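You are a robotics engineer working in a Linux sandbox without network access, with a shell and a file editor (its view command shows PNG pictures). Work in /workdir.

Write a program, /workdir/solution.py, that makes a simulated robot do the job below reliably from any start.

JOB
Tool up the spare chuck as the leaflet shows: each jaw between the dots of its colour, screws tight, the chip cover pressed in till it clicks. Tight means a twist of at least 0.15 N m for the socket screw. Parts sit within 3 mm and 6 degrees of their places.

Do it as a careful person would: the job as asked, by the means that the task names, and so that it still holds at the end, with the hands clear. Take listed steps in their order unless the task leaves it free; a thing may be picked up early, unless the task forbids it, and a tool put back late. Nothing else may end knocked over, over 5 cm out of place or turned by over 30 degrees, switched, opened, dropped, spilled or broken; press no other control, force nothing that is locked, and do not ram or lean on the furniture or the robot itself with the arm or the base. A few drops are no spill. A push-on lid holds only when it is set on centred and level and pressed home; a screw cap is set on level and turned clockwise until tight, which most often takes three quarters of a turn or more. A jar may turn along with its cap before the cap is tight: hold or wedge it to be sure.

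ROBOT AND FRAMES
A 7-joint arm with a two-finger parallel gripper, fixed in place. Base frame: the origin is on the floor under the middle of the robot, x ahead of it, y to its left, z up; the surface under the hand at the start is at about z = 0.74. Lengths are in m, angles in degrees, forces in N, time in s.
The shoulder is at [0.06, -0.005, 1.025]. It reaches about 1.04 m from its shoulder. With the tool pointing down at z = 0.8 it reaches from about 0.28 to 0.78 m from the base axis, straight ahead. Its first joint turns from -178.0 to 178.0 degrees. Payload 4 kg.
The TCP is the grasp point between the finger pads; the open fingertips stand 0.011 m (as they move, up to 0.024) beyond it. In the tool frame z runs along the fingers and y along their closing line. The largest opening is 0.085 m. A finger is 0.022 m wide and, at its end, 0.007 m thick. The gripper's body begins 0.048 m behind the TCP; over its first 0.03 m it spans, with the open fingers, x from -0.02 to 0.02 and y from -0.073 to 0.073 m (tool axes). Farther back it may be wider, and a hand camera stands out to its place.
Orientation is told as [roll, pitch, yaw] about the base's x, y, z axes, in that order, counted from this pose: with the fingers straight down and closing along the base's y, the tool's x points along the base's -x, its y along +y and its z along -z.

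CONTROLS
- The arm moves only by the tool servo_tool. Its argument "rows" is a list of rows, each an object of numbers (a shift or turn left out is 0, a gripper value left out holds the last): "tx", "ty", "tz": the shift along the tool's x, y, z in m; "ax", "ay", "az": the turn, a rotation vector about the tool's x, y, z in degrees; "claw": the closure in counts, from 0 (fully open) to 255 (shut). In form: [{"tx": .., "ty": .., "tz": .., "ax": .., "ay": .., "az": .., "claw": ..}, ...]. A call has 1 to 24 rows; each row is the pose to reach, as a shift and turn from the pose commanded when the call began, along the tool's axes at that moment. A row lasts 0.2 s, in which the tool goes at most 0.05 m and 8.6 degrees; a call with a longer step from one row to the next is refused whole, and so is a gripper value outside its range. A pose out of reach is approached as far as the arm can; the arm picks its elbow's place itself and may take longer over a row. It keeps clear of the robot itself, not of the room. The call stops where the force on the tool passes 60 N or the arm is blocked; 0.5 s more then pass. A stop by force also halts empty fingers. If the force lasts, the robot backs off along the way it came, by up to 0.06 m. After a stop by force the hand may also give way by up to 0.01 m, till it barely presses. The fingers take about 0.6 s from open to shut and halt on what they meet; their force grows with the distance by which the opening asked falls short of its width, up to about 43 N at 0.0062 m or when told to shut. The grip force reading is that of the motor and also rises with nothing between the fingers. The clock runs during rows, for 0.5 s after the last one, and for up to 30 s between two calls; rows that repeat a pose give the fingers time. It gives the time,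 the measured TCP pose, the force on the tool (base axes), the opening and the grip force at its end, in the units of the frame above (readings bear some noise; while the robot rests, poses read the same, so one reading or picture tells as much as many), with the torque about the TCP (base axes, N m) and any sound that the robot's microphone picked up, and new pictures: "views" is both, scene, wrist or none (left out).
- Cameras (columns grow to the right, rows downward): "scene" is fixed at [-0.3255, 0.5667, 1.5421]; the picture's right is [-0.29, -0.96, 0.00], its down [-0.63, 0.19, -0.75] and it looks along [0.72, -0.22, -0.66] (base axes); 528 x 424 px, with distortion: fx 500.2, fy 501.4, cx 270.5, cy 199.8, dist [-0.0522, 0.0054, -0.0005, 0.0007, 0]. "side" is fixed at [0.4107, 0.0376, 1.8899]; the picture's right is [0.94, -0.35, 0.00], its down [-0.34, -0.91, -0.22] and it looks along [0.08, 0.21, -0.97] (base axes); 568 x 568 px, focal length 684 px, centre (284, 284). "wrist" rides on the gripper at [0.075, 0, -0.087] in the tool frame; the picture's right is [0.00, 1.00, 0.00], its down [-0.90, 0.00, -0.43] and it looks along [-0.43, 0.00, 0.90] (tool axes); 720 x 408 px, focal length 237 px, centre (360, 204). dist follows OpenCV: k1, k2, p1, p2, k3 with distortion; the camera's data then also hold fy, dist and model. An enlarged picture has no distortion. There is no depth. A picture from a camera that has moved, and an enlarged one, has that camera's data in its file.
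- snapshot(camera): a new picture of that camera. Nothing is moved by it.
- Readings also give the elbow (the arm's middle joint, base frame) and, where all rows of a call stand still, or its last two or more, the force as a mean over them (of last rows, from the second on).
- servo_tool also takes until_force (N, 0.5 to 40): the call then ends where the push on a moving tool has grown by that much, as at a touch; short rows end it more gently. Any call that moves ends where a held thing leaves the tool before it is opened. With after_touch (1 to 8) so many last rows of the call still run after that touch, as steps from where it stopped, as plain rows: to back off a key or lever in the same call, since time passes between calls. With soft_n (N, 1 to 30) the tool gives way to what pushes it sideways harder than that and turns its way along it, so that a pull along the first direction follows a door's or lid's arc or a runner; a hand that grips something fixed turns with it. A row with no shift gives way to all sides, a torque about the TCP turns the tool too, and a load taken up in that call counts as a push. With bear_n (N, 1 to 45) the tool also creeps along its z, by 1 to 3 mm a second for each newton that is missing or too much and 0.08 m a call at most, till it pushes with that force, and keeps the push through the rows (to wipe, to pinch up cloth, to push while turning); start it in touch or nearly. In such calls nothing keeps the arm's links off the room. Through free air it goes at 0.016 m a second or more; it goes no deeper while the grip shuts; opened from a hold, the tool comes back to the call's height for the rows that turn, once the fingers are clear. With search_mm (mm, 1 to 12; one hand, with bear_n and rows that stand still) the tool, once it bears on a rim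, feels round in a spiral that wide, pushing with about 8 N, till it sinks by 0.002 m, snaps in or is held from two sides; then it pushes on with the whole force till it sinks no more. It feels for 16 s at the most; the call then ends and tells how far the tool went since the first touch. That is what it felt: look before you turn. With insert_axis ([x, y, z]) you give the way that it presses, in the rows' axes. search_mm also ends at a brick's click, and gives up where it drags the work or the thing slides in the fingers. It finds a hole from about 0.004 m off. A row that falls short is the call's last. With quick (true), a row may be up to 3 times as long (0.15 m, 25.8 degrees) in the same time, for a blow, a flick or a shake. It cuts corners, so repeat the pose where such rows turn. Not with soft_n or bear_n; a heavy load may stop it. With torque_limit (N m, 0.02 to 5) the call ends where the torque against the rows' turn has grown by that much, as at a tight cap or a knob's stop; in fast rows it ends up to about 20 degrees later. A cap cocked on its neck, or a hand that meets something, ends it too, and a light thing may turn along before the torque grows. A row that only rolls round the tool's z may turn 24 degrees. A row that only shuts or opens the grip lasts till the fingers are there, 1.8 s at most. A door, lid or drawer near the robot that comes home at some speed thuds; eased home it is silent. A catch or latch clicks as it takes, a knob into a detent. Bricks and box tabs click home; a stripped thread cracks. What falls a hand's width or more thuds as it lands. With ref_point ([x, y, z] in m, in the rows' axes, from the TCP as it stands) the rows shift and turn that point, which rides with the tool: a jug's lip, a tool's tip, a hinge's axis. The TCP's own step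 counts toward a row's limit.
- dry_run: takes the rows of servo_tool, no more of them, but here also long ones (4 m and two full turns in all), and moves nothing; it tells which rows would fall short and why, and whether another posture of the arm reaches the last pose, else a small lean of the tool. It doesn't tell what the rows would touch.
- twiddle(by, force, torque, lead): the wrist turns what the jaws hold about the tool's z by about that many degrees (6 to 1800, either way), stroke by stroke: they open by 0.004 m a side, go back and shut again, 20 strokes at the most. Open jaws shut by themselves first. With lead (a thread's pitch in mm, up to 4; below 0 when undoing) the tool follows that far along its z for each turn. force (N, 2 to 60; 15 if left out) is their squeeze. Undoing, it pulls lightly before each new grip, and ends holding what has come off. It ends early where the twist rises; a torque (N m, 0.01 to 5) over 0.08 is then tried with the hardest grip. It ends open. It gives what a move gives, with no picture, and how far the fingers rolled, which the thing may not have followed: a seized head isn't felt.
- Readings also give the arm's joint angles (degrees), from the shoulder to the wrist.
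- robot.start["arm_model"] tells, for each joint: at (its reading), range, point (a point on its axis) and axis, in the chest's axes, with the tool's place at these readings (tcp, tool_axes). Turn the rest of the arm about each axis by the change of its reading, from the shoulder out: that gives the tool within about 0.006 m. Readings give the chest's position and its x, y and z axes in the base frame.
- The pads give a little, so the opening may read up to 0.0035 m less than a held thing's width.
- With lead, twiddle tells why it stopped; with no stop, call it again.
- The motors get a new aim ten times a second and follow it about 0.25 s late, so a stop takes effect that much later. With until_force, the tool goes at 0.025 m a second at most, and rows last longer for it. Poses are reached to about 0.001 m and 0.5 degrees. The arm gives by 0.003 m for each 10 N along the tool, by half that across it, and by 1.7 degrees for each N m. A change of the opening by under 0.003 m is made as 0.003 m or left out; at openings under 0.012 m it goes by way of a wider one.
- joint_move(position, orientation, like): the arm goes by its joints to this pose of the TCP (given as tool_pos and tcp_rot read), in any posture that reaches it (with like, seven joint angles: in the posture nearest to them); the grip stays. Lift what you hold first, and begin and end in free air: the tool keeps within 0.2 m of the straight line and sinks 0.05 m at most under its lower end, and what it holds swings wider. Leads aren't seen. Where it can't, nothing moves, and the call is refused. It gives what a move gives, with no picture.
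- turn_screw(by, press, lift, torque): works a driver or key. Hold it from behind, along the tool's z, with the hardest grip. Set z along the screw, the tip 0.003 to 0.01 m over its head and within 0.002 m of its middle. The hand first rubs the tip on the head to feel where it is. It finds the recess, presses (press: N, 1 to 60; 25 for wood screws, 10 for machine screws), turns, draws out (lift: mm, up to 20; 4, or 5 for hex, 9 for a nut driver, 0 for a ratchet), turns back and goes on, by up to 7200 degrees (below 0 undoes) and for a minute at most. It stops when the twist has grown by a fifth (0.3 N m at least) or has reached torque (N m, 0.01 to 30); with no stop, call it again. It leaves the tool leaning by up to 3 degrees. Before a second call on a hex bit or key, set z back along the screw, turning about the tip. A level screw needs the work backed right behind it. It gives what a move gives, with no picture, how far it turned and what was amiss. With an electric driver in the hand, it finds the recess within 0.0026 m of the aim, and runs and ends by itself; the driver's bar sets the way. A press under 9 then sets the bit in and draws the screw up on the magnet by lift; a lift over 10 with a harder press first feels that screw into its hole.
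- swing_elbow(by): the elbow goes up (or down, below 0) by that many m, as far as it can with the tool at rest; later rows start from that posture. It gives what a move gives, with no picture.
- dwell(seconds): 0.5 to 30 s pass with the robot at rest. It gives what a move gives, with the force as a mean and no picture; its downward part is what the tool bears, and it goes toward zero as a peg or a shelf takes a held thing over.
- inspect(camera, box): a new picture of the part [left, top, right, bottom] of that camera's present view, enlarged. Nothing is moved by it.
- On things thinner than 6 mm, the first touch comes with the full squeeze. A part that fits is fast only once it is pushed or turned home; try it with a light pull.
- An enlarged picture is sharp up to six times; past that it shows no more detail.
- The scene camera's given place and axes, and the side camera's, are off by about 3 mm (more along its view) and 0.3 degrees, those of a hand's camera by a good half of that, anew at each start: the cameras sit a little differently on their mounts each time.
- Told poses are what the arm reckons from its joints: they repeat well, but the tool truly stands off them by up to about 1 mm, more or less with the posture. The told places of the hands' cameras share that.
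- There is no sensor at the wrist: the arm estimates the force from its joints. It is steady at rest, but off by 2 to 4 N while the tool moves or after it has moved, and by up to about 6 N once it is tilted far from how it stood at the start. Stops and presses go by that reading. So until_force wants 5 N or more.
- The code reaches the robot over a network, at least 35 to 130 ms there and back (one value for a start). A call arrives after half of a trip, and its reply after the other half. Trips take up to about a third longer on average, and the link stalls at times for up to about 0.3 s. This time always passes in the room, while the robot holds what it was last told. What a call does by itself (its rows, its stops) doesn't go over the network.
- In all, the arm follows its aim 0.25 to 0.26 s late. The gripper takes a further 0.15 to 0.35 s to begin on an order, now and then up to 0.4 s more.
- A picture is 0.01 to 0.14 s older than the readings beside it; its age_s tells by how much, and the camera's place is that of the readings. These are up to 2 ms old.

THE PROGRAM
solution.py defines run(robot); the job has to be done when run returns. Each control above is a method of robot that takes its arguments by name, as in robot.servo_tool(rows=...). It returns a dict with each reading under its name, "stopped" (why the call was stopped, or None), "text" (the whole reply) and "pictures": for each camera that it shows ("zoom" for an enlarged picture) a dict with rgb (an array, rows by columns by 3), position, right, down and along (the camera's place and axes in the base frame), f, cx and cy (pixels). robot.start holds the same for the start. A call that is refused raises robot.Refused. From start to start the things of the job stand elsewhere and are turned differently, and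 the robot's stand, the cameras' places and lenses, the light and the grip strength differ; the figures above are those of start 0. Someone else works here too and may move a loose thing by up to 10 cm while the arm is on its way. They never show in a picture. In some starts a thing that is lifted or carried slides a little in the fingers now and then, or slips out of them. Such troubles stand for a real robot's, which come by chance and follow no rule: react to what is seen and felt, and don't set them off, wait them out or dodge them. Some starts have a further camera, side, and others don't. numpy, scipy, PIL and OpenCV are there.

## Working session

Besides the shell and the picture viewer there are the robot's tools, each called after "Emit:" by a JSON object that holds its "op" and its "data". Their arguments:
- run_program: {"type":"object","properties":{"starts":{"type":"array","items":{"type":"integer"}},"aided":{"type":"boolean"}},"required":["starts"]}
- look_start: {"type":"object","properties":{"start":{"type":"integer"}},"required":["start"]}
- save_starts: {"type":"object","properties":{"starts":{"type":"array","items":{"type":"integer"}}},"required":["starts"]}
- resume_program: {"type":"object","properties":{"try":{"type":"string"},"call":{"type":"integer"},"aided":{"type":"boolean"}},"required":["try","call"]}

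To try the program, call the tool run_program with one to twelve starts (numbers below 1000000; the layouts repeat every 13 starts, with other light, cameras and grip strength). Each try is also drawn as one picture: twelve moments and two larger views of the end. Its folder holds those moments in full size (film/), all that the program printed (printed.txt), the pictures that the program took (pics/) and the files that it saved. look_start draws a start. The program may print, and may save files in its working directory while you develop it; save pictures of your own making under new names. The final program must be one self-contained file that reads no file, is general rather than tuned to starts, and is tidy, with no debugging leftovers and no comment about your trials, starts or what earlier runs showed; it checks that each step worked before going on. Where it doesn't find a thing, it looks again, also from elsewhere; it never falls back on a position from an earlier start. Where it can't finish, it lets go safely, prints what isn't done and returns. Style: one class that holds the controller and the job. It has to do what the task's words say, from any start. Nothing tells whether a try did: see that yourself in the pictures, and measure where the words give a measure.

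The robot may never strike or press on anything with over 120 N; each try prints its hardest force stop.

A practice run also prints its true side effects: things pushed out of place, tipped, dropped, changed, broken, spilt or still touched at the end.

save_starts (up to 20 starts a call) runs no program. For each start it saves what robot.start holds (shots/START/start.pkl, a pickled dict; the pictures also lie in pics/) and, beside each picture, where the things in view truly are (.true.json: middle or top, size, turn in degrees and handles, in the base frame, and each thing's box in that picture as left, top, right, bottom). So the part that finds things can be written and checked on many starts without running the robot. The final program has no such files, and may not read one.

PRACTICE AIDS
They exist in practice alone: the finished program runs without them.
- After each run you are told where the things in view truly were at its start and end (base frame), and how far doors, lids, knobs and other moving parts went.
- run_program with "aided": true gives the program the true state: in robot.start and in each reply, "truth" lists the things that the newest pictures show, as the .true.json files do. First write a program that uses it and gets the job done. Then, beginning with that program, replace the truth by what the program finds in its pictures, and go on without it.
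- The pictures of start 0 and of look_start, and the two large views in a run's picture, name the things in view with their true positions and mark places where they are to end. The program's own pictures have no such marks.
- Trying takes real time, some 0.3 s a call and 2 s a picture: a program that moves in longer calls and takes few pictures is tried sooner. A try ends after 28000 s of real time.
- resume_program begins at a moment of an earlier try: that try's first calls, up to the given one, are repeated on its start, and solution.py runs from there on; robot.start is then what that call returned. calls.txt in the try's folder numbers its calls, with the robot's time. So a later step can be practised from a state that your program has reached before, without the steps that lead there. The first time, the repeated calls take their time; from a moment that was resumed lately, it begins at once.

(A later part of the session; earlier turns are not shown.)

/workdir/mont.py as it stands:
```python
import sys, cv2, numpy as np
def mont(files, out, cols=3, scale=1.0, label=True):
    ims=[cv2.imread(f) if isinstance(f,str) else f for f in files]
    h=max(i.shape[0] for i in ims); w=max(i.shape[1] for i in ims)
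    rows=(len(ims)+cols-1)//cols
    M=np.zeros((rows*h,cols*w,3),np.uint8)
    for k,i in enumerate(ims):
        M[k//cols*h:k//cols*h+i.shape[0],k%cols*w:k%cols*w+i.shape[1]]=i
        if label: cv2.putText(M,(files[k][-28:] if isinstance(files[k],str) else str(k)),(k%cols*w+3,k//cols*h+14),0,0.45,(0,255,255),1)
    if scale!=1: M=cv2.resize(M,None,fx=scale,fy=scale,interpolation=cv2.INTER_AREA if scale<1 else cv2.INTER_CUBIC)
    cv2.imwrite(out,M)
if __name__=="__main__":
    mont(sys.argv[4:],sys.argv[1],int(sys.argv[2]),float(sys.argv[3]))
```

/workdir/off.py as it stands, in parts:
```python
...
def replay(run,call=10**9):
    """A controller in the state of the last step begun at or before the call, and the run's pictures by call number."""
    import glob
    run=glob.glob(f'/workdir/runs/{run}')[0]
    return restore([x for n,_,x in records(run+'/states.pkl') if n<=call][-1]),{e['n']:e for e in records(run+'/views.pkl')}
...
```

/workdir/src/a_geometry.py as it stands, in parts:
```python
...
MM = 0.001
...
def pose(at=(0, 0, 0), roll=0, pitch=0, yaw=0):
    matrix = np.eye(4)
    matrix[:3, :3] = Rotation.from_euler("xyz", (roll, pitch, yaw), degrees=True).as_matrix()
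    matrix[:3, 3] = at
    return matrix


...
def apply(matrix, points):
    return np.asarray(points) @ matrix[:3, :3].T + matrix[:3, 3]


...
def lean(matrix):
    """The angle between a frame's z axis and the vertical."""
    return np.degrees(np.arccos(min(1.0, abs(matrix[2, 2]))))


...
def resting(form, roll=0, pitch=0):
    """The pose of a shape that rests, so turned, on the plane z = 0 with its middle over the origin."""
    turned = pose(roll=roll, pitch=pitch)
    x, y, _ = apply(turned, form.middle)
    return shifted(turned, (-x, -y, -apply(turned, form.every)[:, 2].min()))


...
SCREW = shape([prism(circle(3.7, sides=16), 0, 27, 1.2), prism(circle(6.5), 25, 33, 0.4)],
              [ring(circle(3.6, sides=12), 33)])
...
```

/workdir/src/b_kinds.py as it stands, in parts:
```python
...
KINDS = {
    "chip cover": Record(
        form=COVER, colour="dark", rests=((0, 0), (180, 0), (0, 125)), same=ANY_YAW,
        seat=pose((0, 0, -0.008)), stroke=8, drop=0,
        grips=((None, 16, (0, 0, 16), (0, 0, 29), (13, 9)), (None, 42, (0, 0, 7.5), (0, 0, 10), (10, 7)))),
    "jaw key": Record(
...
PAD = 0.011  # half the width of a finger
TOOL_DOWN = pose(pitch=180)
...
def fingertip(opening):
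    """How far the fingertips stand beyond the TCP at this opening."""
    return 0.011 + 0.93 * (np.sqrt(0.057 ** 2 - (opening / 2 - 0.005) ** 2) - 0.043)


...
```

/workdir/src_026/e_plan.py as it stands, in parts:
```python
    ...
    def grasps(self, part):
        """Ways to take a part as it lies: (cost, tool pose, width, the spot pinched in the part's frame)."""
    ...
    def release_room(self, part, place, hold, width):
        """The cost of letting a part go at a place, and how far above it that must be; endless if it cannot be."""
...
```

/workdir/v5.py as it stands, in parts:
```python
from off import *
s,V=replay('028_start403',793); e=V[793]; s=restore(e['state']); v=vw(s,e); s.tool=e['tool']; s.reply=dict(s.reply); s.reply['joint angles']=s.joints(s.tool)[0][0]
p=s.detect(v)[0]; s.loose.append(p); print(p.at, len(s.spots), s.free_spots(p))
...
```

```bash
cd /workdir && cat sl.py; python3 sl.py 013 017 020 026 028 2>&1 | cut -c1-220
```

```text
import sys,glob,re,numpy as np
from build import records
for d in sorted(sum((glob.glob(f'/workdir/runs/{a}*') for a in sys.argv[1:]),[])):
    try: O=open(d+'/out.txt').read().split('\n')
    except: continue
    T={int(l.split()[0]):l for l in open(d+'/trace.txt')}
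    V=None; last=None
    for i,l in enumerate(O):
        if '< grip' in l: last=l
        if '> grip' in l: g=l
        if 'FAIL do' in l and 'slipped' in l:
            n=int(l.split()[0])
            if V is None: V=[(e['n'],e['truth'],e['state']['chuck']) for e in records(d+'/views.pkl')]
            pos=np.array(re.search(r't [\d.]+ \[([^\]]*)\]',T[n]).group(1).split(),float)
            kind=re.search(r'plan\(([a-z ]+)@\[([^\]]*)\]',g); p0=np.array(kind.group(2).split(),float)
            before=[t for m,tr,c in V if m<n for t in tr]; c=[c for m,tr,c in V if m<n][-1][:3,3]
            new=[t for m,tr,_ in V if n<m<n+40 for t in tr if kind.group(1).split()[-1] in t['name'] and 'hex' not in t['name'] and not any(b['name']==t['name'] and np.allclose(b['centre'],t['centre'],atol=.002) for b in before)]
            t=new[0] if new else None
            print(d[-12:],n,kind.group(1),'dt %.1f'%(float(l.split()[1])-float(g.split()[1])),'from pick %.2f chuck %.2f z %.2f'%(np.linalg.norm((pos-p0)[:2]),np.linalg.norm((pos-c)[:2]),pos[2]),'->',t and (t['centre'],t.get('tilt'),'r %.3f'%np.linalg.norm((np.array(t['centre'])-c)[:2])))
s/017_start0 64 jaw key dt 11.3 from pick 0.14 chuck 0.06 z 0.89 -> ([0.352, 0.357, 0.748], 0, 'r 0.150')
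/017_start10 81 jaw key dt 8.7 from pick 0.00 chuck 0.33 z 0.81 -> ([0.336, 0.285, 0.746], 90, 'r 0.314')
/017_start11 156 yellow jaw dt 13.3 from pick 0.05 chuck 0.27 z 0.92 -> ([0.285, 0.483, 0.758], 0, 'r 0.298')
/017_start11 380 screw dt 9.0 from pick 0.03 chuck 0.22 z 0.80 -> ([0.463, 0.134, 0.745], 82, 'r 0.205')
/017_start12 97 jaw key dt 10.6 from pick 0.06 chuck 0.30 z 0.89 -> ([0.289, 0.239, 0.748], 0, 'r 0.324')
/017_start12 177 yellow jaw dt 10.5 from pick 0.07 chuck 0.31 z 0.84 -> ([0.309, 0.259, 0.758], 0, 'r 0.309')
/017_start12 1096 stop post dt 10.3 from pick 0.03 chuck 0.16 z 0.91 -> ([0.761, 0.048, 0.748], 90, 'r 0.204')
s/017_start4 57 chip cover dt 10.1 from pick 0.00 chuck 0.29 z 0.89 -> ([0.548, 0.092, 0.755], 0, 'r 0.295')
s/017_start4 146 jaw key dt 10.7 from pick 0.07 chuck 0.26 z 0.89 -> ([0.385, 0.068, 0.748], 0, 'r 0.296')
s/017_start8 183 blue jaw dt 11.3 from pick 0.01 chuck 0.20 z 0.89 -> ([0.651, 0.031, 0.755], 90, 'r 0.231')
020_start202 154 yellow jaw dt 10.5 from pick 0.01 chuck 0.30 z 0.81 -> ([0.656, 0.168, 0.865], 0, 'r 0.053')
020_start205 83 jaw key dt 8.8 from pick 0.00 chuck 0.33 z 0.81 -> ([0.31, 0.306, 0.746], 90, 'r 0.345')
020_start205 361 screw dt 23.9 from pick 0.25 chuck 0.09 z 0.87 -> ([0.58, 0.236, 0.836], 0, 'r 0.066')
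020_start205 446 stop post dt 10.7 from pick 0.00 chuck 0.33 z 0.92 -> ([0.711, -0.083, 0.748], 90, 'r 0.310')
020_start206 38 chip cover dt 8.5 from pick 0.00 chuck 0.24 z 0.82 -> ([0.541, 0.565, 0.755], 0, 'r 0.240')
020_start207 136 red jaw dt 9.2 from pick 0.01 chuck 0.22 z 0.81 -> ([0.392, 0.209, 0.758], 0, 'r 0.218')
020_start210 58 jaw key dt 9.0 from pick 0.00 chuck 0.17 z 0.81 -> ([0.413, 0.599, 0.75], 90, 'r 0.176')
020_start210 136 jaw key dt 10.8 from pick 0.00 chuck 0.14 z 0.89 -> ([0.322, 0.441, 0.846], 0, 'r 0.040')
020_start210 521 stop post dt 10.6 from pick 0.00 chuck 0.11 z 0.93 -> ([0.492, 0.552, 0.748], 90, 'r 0.179')
026_start301 36 chip cover dt 9.1 from pick 0.00 chuck 0.23 z 0.82 -> ([0.361, 0.431, 0.843], 0, 'r 0.000')
026_start301 1243 stop post dt 9.2 from pick 0.00 chuck 0.18 z 0.83 -> ([0.284, 0.295, 0.748], 90, 'r 0.156')
026_start305 1496 screw dt 18.3 from pick 0.18 chuck 0.09 z 0.89 -> ([0.371, -0.129, 0.745], 83, 'r 0.156')
026_start308 61 jaw key dt 11.3 from pick 0.04 chuck 0.19 z 0.89 -> ([0.601, 0.318, 0.846], 0, 'r 0.039')
026_start308 466 stop post dt 9.3 from pick 0.00 chuck 0.16 z 0.83 -> ([0.56, 0.109, 0.748], 90, 'r 0.181')
028_start400 101 jaw key dt 10.9 from pick 0.00 chuck 0.21 z 0.89 -> None
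028_start400 135 jaw key dt 8.9 from pick 0.00 chuck 0.31 z 0.81 -> None
028_start402 103 jaw key dt 12.5 from pick 0.23 chuck 0.13 z 0.89 -> None
028_start402 450 stop post dt 8.7 from pick 0.00 chuck 0.23 z 0.83 -> None
028_start409 63 jaw key dt 13.2 from pick 0.25 chuck 0.20 z 0.89 -> None
028_start409 147 red jaw dt 12.0 from pick 0.01 chuck 0.16 z 0.89 -> None
028_start411 63 jaw key dt 11.2 from pick 0.01 chuck 0.12 z 0.81 -> None
```

```bash
cd /workdir && cat > t13.py <<'E'
from off import *
s,V=replay('028_start403',575); step=next(x for x in s.steps if not x.done)
s.tool=pose((.4,.3,1))@TOOL_DOWN
def margins(p,tool,w,z):
    q=apply(inv(tool)@p.at,(0,0,z*MM)); return (fingertip(w)-q[2])/MM,(PAD-abs(q[0]))/MM
G=KINDS['screw'].grips
for first in (G[0],(None,14,(0,0,23),(0,0,30.6),(7.6,5.5)),(None,14,(0,0,23),(0,0,30),(7,5)),(None,14,(0,0,22),(0,0,31),(8,5.5))):
    KINDS['screw'].grips=(first,)+G[1:]
    p=Record(kind='screw',form=SCREW,at=pose((.4,.3,.74),yaw=30)@resting(SCREW,0,83),score=1)
    print(first); seen=set()
    for c,t,w,sp in sorted(s.grasps(p),key=lambda g:g[0]):
        hold=inv(t)@p.at
        if abs(w-.014)<1e-4 and abs(t[2,1])<.01 and hold[2,2]<-.45:
            key=(round(lean(t)),round(hold[2,3]*1e4))
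            if key in seen: continue
            seen.add(key)
            print('  tilt %d cost %.0f ledge end %.1f side %.1f'%(lean(t),c,*margins(p,t,w,25.7)),'drop',[s.release_room(p,step.at@pose(yaw=y),hold,w) for y in (0,)][0],s.release_room(p,step.at@pose(yaw=180),hold,w))
E
python3 t13.py | sed 's/np.float64//g' | cut -c1-150
```

```text
(None, 14, (0, 0, 25), (0, 0, 33), (10, 7))
  tilt 21 cost 32 ledge end 1.5 side 10.4 drop (inf, 0) ((29.9161131696308), 0.006)
  tilt 21 cost 32 ledge end 0.1 side 8.1 drop (inf, 0) ((15.711220507564114), 0.003)
  tilt 31 cost 36 ledge end -0.0 side 10.1 drop (inf, 0) ((21.171075092585347), 0.003)
  tilt 21 cost 43 ledge end 2.9 side 6.9 drop (inf, 0) ((44.5445358053765), 0.009000000000000001)
  tilt 21 cost 43 ledge end 0.5 side 10.4 drop (inf, 0) ((29.500827609614056), 0.006)
  tilt 42 cost 44 ledge end -1.6 side 9.7 drop (inf, 0) ((16.516838696118246), 0.003)
  tilt 31 cost 47 ledge end 2.2 side 6.6 drop (inf, 0) ((40.84080137490031), 0.009000000000000001)
  tilt 21 cost 50 ledge end 4.4 side 3.4 drop (inf, 0) (inf, 0)
  tilt 42 cost 51 ledge end 1.6 side 6.2 drop (inf, 0) ((31.178694939240877), 0.006)
  tilt 52 cost 55 ledge end 1.3 side 5.7 drop (inf, 0) ((26.58761665538566), 0.006)
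  tilt 31 cost 58 ledge end 4.3 side 3.1 drop (inf, 0) (inf, 0)
  tilt 62 cost 59 ledge end 1.6 side 5.2 drop (inf, 0) ((14.411853076030745), 0.003)
(None, 14, (0, 0, 23), (0, 0, 30.6), (7.6, 5.5))
  tilt 21 cost 34 ledge end 2.3 side 8.5 drop (inf, 0) ((39.81702587249598), 0.009000000000000001)
  tilt 31 cost 39 ledge end 1.0 side 8.4 drop (inf, 0) ((30.464278373628872), 0.006)
  tilt 21 cost 43 ledge end 3.7 side 5.0 drop (inf, 0) (inf, 0)
  tilt 21 cost 47 ledge end 1.2 side 8.5 drop (inf, 0) ((39.469778402886625), 0.009000000000000001)
  tilt 31 cost 48 ledge end 3.2 side 4.9 drop (inf, 0) (inf, 0)
  tilt 21 cost 52 ledge end 5.1 side 1.5 drop (inf, 0) (inf, 0)
  tilt 42 cost 54 ledge end 2.9 side 4.7 drop (inf, 0) ((40.285048857042284), 0.009000000000000001)
  tilt 52 cost 58 ledge end 2.8 side 4.6 drop (inf, 0) ((30.938459905382675), 0.006)
  tilt 62 cost 59 ledge end 3.0 side 4.4 drop (inf, 0) ((18.807687866534618), 0.003)
(None, 14, (0, 0, 23), (0, 0, 30), (7, 5))
  tilt 21 cost 31 ledge end 2.4 side 8.2 drop (inf, 0) ((40.604183608921666), 0.009000000000000001)
  tilt 31 cost 41 ledge end 1.2 side 8.1 drop (inf, 0) ((31.163709738940124), 0.006)
  tilt 21 cost 43 ledge end 3.8 side 4.7 drop (inf, 0) (inf, 0)
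  tilt 31 cost 48 ledge end 3.4 side 4.6 drop (inf, 0) (inf, 0)
  tilt 42 cost 54 ledge end 3.1 side 4.5 drop (inf, 0) ((40.81669523974327), 0.009000000000000001)
  tilt 52 cost 58 ledge end 3.0 side 4.4 drop (inf, 0) ((31.53175671220042), 0.006)
  tilt 62 cost 61 ledge end 3.0 side 4.3 drop (inf, 0) ((18.688132634229838), 0.003)
(None, 14, (0, 0, 22), (0, 0, 31), (8, 5.5))
  tilt 21 cost 33 ledge end 2.4 side 8.2 drop (inf, 0) ((40.604183608921666), 0.009000000000000001)
  tilt 31 cost 40 ledge end 1.2 side 8.1 drop (inf, 0) ((31.163709738940124), 0.006)
  tilt 21 cost 43 ledge end 3.8 side 4.7 drop (inf, 0) (inf, 0)
  tilt 42 cost 45 ledge end -0.1 side 8.0 drop (inf, 0) ((20.94722521862629), 0.003)
  tilt 31 cost 48 ledge end 3.4 side 4.6 drop (inf, 0) (inf, 0)
  tilt 42 cost 54 ledge end 3.1 side 4.5 drop (inf, 0) ((40.816695239743765), 0.009000000000000001)
  tilt 52 cost 58 ledge end 3.0 side 4.4 drop (inf, 0) ((31.531756712200753), 0.006)
  tilt 62 cost 61 ledge end 3.1 side 4.3 drop (inf, 0) ((18.887391354737694), 0.003)
```

```bash
cd /workdir && ls && wc -l src/*.py && cat src/a_geometry.py src/b_kinds.py
```

```text
base.py
build.py
c1.py
c2.py
c3.py
c4.py
colstat.py
e1.py
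e2.py
e3.py
e4.py
ed.py
exp1.py
fails.py
fit0.py
h1.py
h2.py
h3.py
h4.py
ls1.py
meas.py
mont.py
o1.txt
o2.txt
off.py
p1.py
p2.py
pics
runs
seg.sh
sh1.py
sh2.py
sh3.py
shots
sl.py
solution.py
src
src_013
src_017
src_020
src_026
start0
t1.py
t10.py
t11.py
t12.py
t13.py
t2.py
t3.py
t4.py
t5.py
t6.py
t7.py
t8.py
t9.py
tq.py
truth.py
tt.py
tw.py
tw2.py
v1.py
v2.py
v3.py
v4.py
v5.py
w1.py
z1.py
zz.py
  204 src/a_geometry.py
  107 src/b_kinds.py
  371 src/c_vision.py
  246 src/d_motion.py
  162 src/e_plan.py
  254 src/f_hands.py
  151 src/g_job.py
  174 src/z_dev.py
 1669 total
"""Tools up the spare chuck: chip cover, jaw keys, top jaws, screws and stop posts.

Things are found with the wrist camera, by colour and by fitting the edges of their shapes.
Poses are 4 x 4 matrices in metres; shapes are written down in millimetres; angles are degrees.
"""
from itertools import permutations, product
from types import SimpleNamespace as Record

import cv2
import numpy as np
from numpy.linalg import inv, norm
from scipy.spatial import ConvexHull
from scipy.spatial.transform import Rotation

MM = 0.001
BENCH = 0.74
UP = np.array([0.0, 0.0, 1.0])


# ---------------------------------------------------------------- poses

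def pose(at=(0, 0, 0), roll=0, pitch=0, yaw=0):
    matrix = np.eye(4)
    matrix[:3, :3] = Rotation.from_euler("xyz", (roll, pitch, yaw), degrees=True).as_matrix()
    matrix[:3, 3] = at
    return matrix


def twisted(shift, turn):
    """The pose of a shift and a rotation vector."""
    matrix = np.eye(4)
    matrix[:3, :3] = Rotation.from_rotvec(turn, degrees=True).as_matrix()
    matrix[:3, 3] = shift
    return matrix


def turn_of(matrix):
    return Rotation.from_matrix(matrix[:3, :3]).as_rotvec(degrees=True)


def shifted(matrix, shift):
    moved = matrix.copy()
    moved[:3, 3] += shift
    return moved


def apply(matrix, points):
    return np.asarray(points) @ matrix[:3, :3].T + matrix[:3, 3]


def heading(vector):
    return np.degrees(np.arctan2(vector[1], vector[0]))


def along(angle):
    return np.array([np.cos(np.radians(angle)), np.sin(np.radians(angle)), 0.0])


def wrapped(angle):
    return (angle + 180) % 360 - 180


def lean(matrix):
    """The angle between a frame's z axis and the vertical."""
    return np.degrees(np.arccos(min(1.0, abs(matrix[2, 2]))))


# ---------------------------------------------------------------- shapes

def circle(radius, x=0, y=0, sides=24):
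    angles = np.arange(sides) * 2 * np.pi / sides
    return np.c_[np.cos(angles), np.sin(angles)] * radius / np.cos(np.pi / sides) ** 0.7 + (x, y)


def oblong(x0, x1, half):
    return np.array([(x0, -half), (x1, -half), (x1, half), (x0, half)], float)


def ring(outline, z):
    return np.c_[outline, np.full(len(outline), z)]


def prism(outline, z0, z1, chamfer=0):
    """The corners of an upright prism over a convex, anticlockwise outline."""
    sides = np.roll(outline, -1, 0) - outline
    after = sides[:, ::-1] * (-1, 1) / norm(sides, axis=1)[:, None]
    before = np.roll(after, 1, 0)
    inner = outline + chamfer * (before + after) / (1 + (before * after).sum(1))[:, None]
    return np.vstack([ring(inner, z0), ring(outline, z0 + chamfer),
                      ring(outline, z1 - chamfer), ring(inner, z1)])


def shape(solids, marks=(), spacing=2.0):
    """A union of convex solids with flat marks on upward faces: its planes and points along its edges."""
    hulls = [ConvexHull(solid * MM) for solid in solids]
    planes = [np.unique(hull.equations.round(7), axis=0) for hull in hulls]
    edges = [(a * MM, b * MM, UP, UP, -1) for mark in marks for a, b in zip(mark, np.roll(mark, 1, 0))]
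    for index, hull in enumerate(hulls):
        for face, (corners, neighbours) in enumerate(zip(hull.simplices, hull.neighbors)):
            for opposite, other in enumerate(neighbours):
                left, right = hull.equations[[face, other], :3]
                if other > face and left @ right < 0.9999:
                    edges.append((*hull.points[np.delete(corners, opposite)], left, right, index))
    rows = []
    for a, b, left, right, index in edges:
        length = norm(b - a)
        count = max(1, round(length / (spacing * MM)))
        if length > 0.7 * MM and (length > 1.5 * MM or left @ right < 0.9 or index < 0):
            rows += [np.r_[a + (b - a) * (k + 0.5) / count, (b - a) / length, left, right, index]
                     for k in range(count)]
    rows = np.array(rows)
    for index, faces in enumerate(planes):
        height = rows[:, :3] @ faces[:, :3].T + faces[:, 3]
        buried = (height.max(1) < 1e-5) & ((height > -1e-5).sum(1) < 2)
        rows = rows[~(buried & (rows[:, 12] >= 0) & (rows[:, 12] != index))]
    corners = [hull.points[hull.vertices] for hull in hulls]
    every = np.vstack(corners)
    centre = (every.min(0) + every.max(0)) / 2
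    return Record(points=rows[:, :3], tangents=rows[:, 3:6], left=rows[:, 6:9], right=rows[:, 9:12],
                  crease=((rows[:, 6:9] * rows[:, 9:12]).sum(1) < 0.9) | (rows[:, 12] < 0),
                  planes=planes, corners=corners, every=every, middle=centre,
                  radius=norm(every - centre, axis=1).max())


def distance(form, points):
    """How far points (in the shape's frame) lie outside a shape; below zero inside it."""
    return np.min([(points @ faces[:, :3].T + faces[:, 3]).max(1) for faces in form.planes], axis=0)


def free_way(form, eyes, points, margin=0.0):
    """The share of each line from eye to point that lies before the shape, grown by the margin (in its frame)."""
    share = np.ones(len(points))
    for faces in form.planes:
        start = eyes @ faces[:, :3].T + faces[:, 3] - margin
        rate = (points - eyes) @ faces[:, :3].T
        rate[np.abs(rate) < 1e-12] = 1e-12
        when = -start / rate
        enter, leave = np.where(rate < 0, when, 0).max(1), np.where(rate >= 0, when, 1).min(1)
        share = np.where(enter < np.minimum(leave, share), enter, share)
    return share


def upper_side(form, at):
    """Points spread over what is seen of a placed shape from straight above, short of its rim."""
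    corners = apply(at, form.every)
    (x0, y0, low), (x1, y1, high) = corners.min(0), corners.max(0) + (0, 0, MM)
    tops = np.array(list(product(np.linspace(x0, x1, 18), np.linspace(y0, y1, 18), [high])))
    fall = (low - high) * UP
    share = free_way(form, apply(inv(at), tops), apply(inv(at), tops + fall), -0.8 * MM)
    return (tops + share[:, None] * fall)[share < 1] + 0.8 * MM * UP


def resting(form, roll=0, pitch=0):
    """The pose of a shape that rests, so turned, on the plane z = 0 with its middle over the origin."""
    turned = pose(roll=roll, pitch=pitch)
    x, y, _ = apply(turned, form.middle)
    return shifted(turned, (-x, -y, -apply(turned, form.every)[:, 2].min()))


def middle(part):
    return apply(part.at, part.form.middle)


def clash(part, other):
    """Whether two supposed parts stand in each other's way, so that only one can be real."""
    apart = norm(middle(part) - middle(other))
    if apart < 0.012 + 0.014 * (part.form is KEY and other.form is POST):
        return True
    return apart < 0.07 and distance(other.form, apply(inv(other.at) @ part.at, part.form.points)).min() < -2 * MM


def chuck_shape():
    solids = [prism(circle(100, sides=48), -70, -58), prism(circle(79.5, sides=48), -60, 0, 1)]
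    marks = [ring(circle(18.9), 0)]
    for angle in (0, 120, 240):
        station = pose(yaw=angle)
        solids.append(apply(station, prism(oblong(24, 81.8, 15), -8, 10)))
        marks += [apply(station, mark) for mark in (
            ring(oblong(32.9, 47.1, 11), 10), ring(circle(4.7, 66, 0, 12), 10),
            ring(circle(6.5, 64, 25, 16), 0), ring(circle(6.5, 64, -25, 16), 0),
            ring(circle(5.7, *60 * along(60)[:2], 16), 0))]
    return shape(solids, marks, spacing=4)


def jaw_shape():
    def outline(back):
        return np.array([(-40, -5), (-35, -15), (back, -15), (back, 15), (-35, 15), (-40, 5)])
    return shape([prism(outline(14), 0, 18, 0.7), prism(outline(-16), 0, 36, 0.7)], [ring(circle(5.1, sides=16), 18)])


HOLDER_HOLES = [(x, y) for x in (-52, 0, 52) for y in (-30, 30)]
CHUCK = chuck_shape()
HOLDER = shape([prism(oblong(-75, 75, 52), 0, 20)], [ring(circle(5.3, x, y, 10), 20) for x, y in HOLDER_HOLES], 5)
HEX_KEY = shape([prism(oblong(-45, 45, 40), 0, 40), prism(circle(3.5, sides=6), 40, 102),
                 prism(circle(38, sides=12), 102, 120)], spacing=5)  # with room for the handle at any turn
LEAFLET = shape([np.array([(x, y, z) for x in (-210, 210) for y, z in ((0, 0), (134, 265), (193, 0))], float)],
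                spacing=10)
COVER = shape([prism(circle(18, sides=32), 0, 8), prism(circle(21, sides=32), 7.2, 10.5, 0.8),
               prism(circle(8), 8, 30, 1.4)])
KEY = shape([prism(oblong(-6, 6, 10), 0, 16, 0.95)], spacing=1.5)
JAW = jaw_shape()
SCREW = shape([prism(circle(3.7, sides=16), 0, 27, 1.2), prism(circle(6.5), 25, 33, 0.4)],
              [ring(circle(3.6, sides=12), 33)])
POST = shape([prism(circle(5), 0, 14, 0.8), prism(circle(8), 12, 51, 1)])

# A kind of part: its shape and colour; the turns (roll, pitch) in which it can rest, the usual one first;
# the turns that leave it the same; its seat at a station of the chuck; how far it slides in and how much of
# that it may drop (mm); and its grips. A grip is the axis pinched (None: any across z), the width, two corners
# of the face that the pads meet, and how far the fingertips may pass the nearest point of that face (mm).
ANY_YAW = [(0, 0, yaw) for yaw in range(0, 360, 15)]
JAW_TRAITS = dict(
    form=JAW, rests=((0, 0), (90, 0), (-90, 0), (0, 90), (180, 0), (180, 31)), same=[(0, 0, 0)],
    seat=pose((0.066, 0, 0.01)), stroke=9, drop=0,
    grips=((1, 30, (-28, 0, 2), (-16, 0, 36), (25, 18, 12)), (0, 24, (-28, -5, 19), (-28, 5, 36), (14, 10)),
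           (0, 54, (-13, -5, 0), (-13, 5, 18), (13, 9)), (1, 30, (-20, 0, 0), (12, 0, 18), (15, 10)),
           (2, 18, (-14, -15, 9), (10, 15, 9), (16, 10))))
KINDS = {
    "chip cover": Record(
        form=COVER, colour="dark", rests=((0, 0), (180, 0), (0, 125)), same=ANY_YAW,
        seat=pose((0, 0, -0.008)), stroke=8, drop=0,
        grips=((None, 16, (0, 0, 16), (0, 0, 29), (13, 9)), (None, 42, (0, 0, 7.5), (0, 0, 10), (10, 7)))),
    "jaw key": Record(
        form=KEY, colour="grey", rests=((0, 0), (90, 0), (0, 90)), same=list(product((0, 180), (0,), (0, 180))),
        seat=pose((0.04, 0, 0.003)), stroke=7, drop=0,
        grips=((1, 20, (-5, 0, 1), (5, 0, 15), (6.5, 5, 9)), (0, 12, (0, -9, 1), (0, 9, 15), (6.5, 5, 9)),
               (2, 16, (-5, -9, 8), (5, 9, 8), (8, 6)))),
    "red jaw": Record(colour="red", **JAW_TRAITS),
    "blue jaw": Record(colour="blue", **JAW_TRAITS),
    "yellow jaw": Record(colour="yellow", **JAW_TRAITS),
    "screw": Record(
        form=SCREW, colour="dark", rests=((0, 83), (180, 0)), same=ANY_YAW,
        seat=pose((0.066, 0, 0.0095)), stroke=18.5, drop=9,
        grips=((None, 14, (0, 0, 25), (0, 0, 33), (10, 7)), (2, 33, (-2, -2, 16.5), (2, 2, 16.5), (8, 6)),
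               (None, 7.4, (0, 0, 2), (0, 0, 12), (12, 8)))),
    "stop post": Record(
        form=POST, colour="yellow", rests=((0, 0), (0, 90), (180, 0)), same=ANY_YAW,
        seat=pose((0.03, 0.052, -0.012)), stroke=12, drop=3,
        grips=((None, 16, (0, 0, 26), (0, 0, 50), (22, 16, 11)), (2, 51, (-3, -3, 25.5), (3, 3, 25.5), (9, 7)),
               (None, 16, (0, 0, 13), (0, 0, 30), (14, 9)))),
}
TILTS = (0, 7, -7, 14, -14, 22, -22, 32, -32, 42, -42, 52, -52, 62, -62)
EASY = 140  # a grasp that costs more is taken only if there is no easy detour
TIGHT = 0.15  # N m
THREAD = 0.0065  # how far a screw runs down
SWING, HEAD_ROOM = 26, 0.019  # a stroke on a screw goes this far to each side, and back at this opening
# The tries at a screw: the fingertips' height over the jaw (mm), and by how much the twist must pass TIGHT.
TWIST_TRIES = ((3.6, 0.05), (4.0, 0.03), (4.3, 0.01), (3.0, 0), (3.7, 0), (4.6, 0))
WOOD = np.array([0.28, -0.38, 4.75])  # the bench's colour: log of red / green, of blue / green and of green


# ---------------------------------------------------------------- the hand

FULL_OPENING = 0.0851
PAD = 0.011  # half the width of a finger
TOOL_DOWN = pose(pitch=180)
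CAMERA_MOUNT = pose((0.075, 0, -0.087), pitch=-25.5) @ pose(yaw=90)
CAMERA_FOCAL, CAMERA_SIZE = 237.0, np.array([720, 408])


def fingertip(opening):
    """How far the fingertips stand beyond the TCP at this opening."""
    return 0.011 + 0.93 * (np.sqrt(0.057 ** 2 - (opening / 2 - 0.005) ** 2) - 0.043)


def claw(opening):
    return int(np.clip(round(255 * (1 - opening / FULL_OPENING)), 0, 255))


def hand_boxes(opening, tip=None):
    """The hand as boxes (low corner, high corner) in the tool frame; the first six are the fingers."""
    y, z = opening / 2 / MM, (tip or fingertip(opening)) / MM
    finger = [((-11, y, z - 38), (11, y + 7, z)), ((-11, y + 7, z - 45), (11, y + 14, z - 7)),
              ((-19, y, z - 60), (19, y + 33, z - 37))]
    mirrored = [((lo[0], -hi[1], lo[2]), (hi[0], -lo[1], hi[2])) for lo, hi in finger]
    body = [((-20, -73, -110), (20, 73, z - 60)), ((-54, -42, -127), (40, 42, -78)),
            ((0, -46, -175), (98, 46, -80)), ((-48, -48, -380), (48, 48, -120))]
    return np.array(finger + mirrored + body) * MM


def box_corners(boxes):
    picks = np.indices((2, 2, 2)).reshape(3, -1).T
    return boxes[:, picks, np.arange(3)]


def finger_shape(opening):
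    """The fingers, as far as needed to tell what they hide."""
    boxes = hand_boxes(opening)[:6]
    planes = [np.vstack([np.c_[-np.eye(3), lo], np.c_[np.eye(3), -hi]]) for lo, hi in boxes]
    return Record(planes=planes, corners=list(box_corners(boxes)), middle=np.zeros(3), radius=0.1)


class ChuckSetter:
    """Drives the arm and does the job. A step that goes wrong raises RuntimeError and is tried again."""

    def __init__(self, robot):
        self.robot = robot
        self.reply = self.tool = self.commanded = None
        self.read(robot.start)
        model = robot.start["arm_model"]
        shoulder, elbow, wrist = np.array(model["point"])[[1, 3, 5]]
        self.shoulder = shoulder @ np.array(robot.start["chest axes"]) + robot.start["chest position"]
        self.links = norm(elbow - shoulder), norm(wrist - elbow), norm(model["tcp"] - wrist)
        self.mount = CAMERA_MOUNT
        self.wood = WOOD
        self.bench = BENCH
        self.chuck = self.stations = None
        self.fixtures, self.spots, self.steps, self.loose = [], [], [], []
        self.bare_views = []  # pictures of the chuck with nothing on it
        self.held = None
        self.missing = {}  # for a kind of part, the point where one was last
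        self.failed = []  # tool poses from which a pick did not work
```

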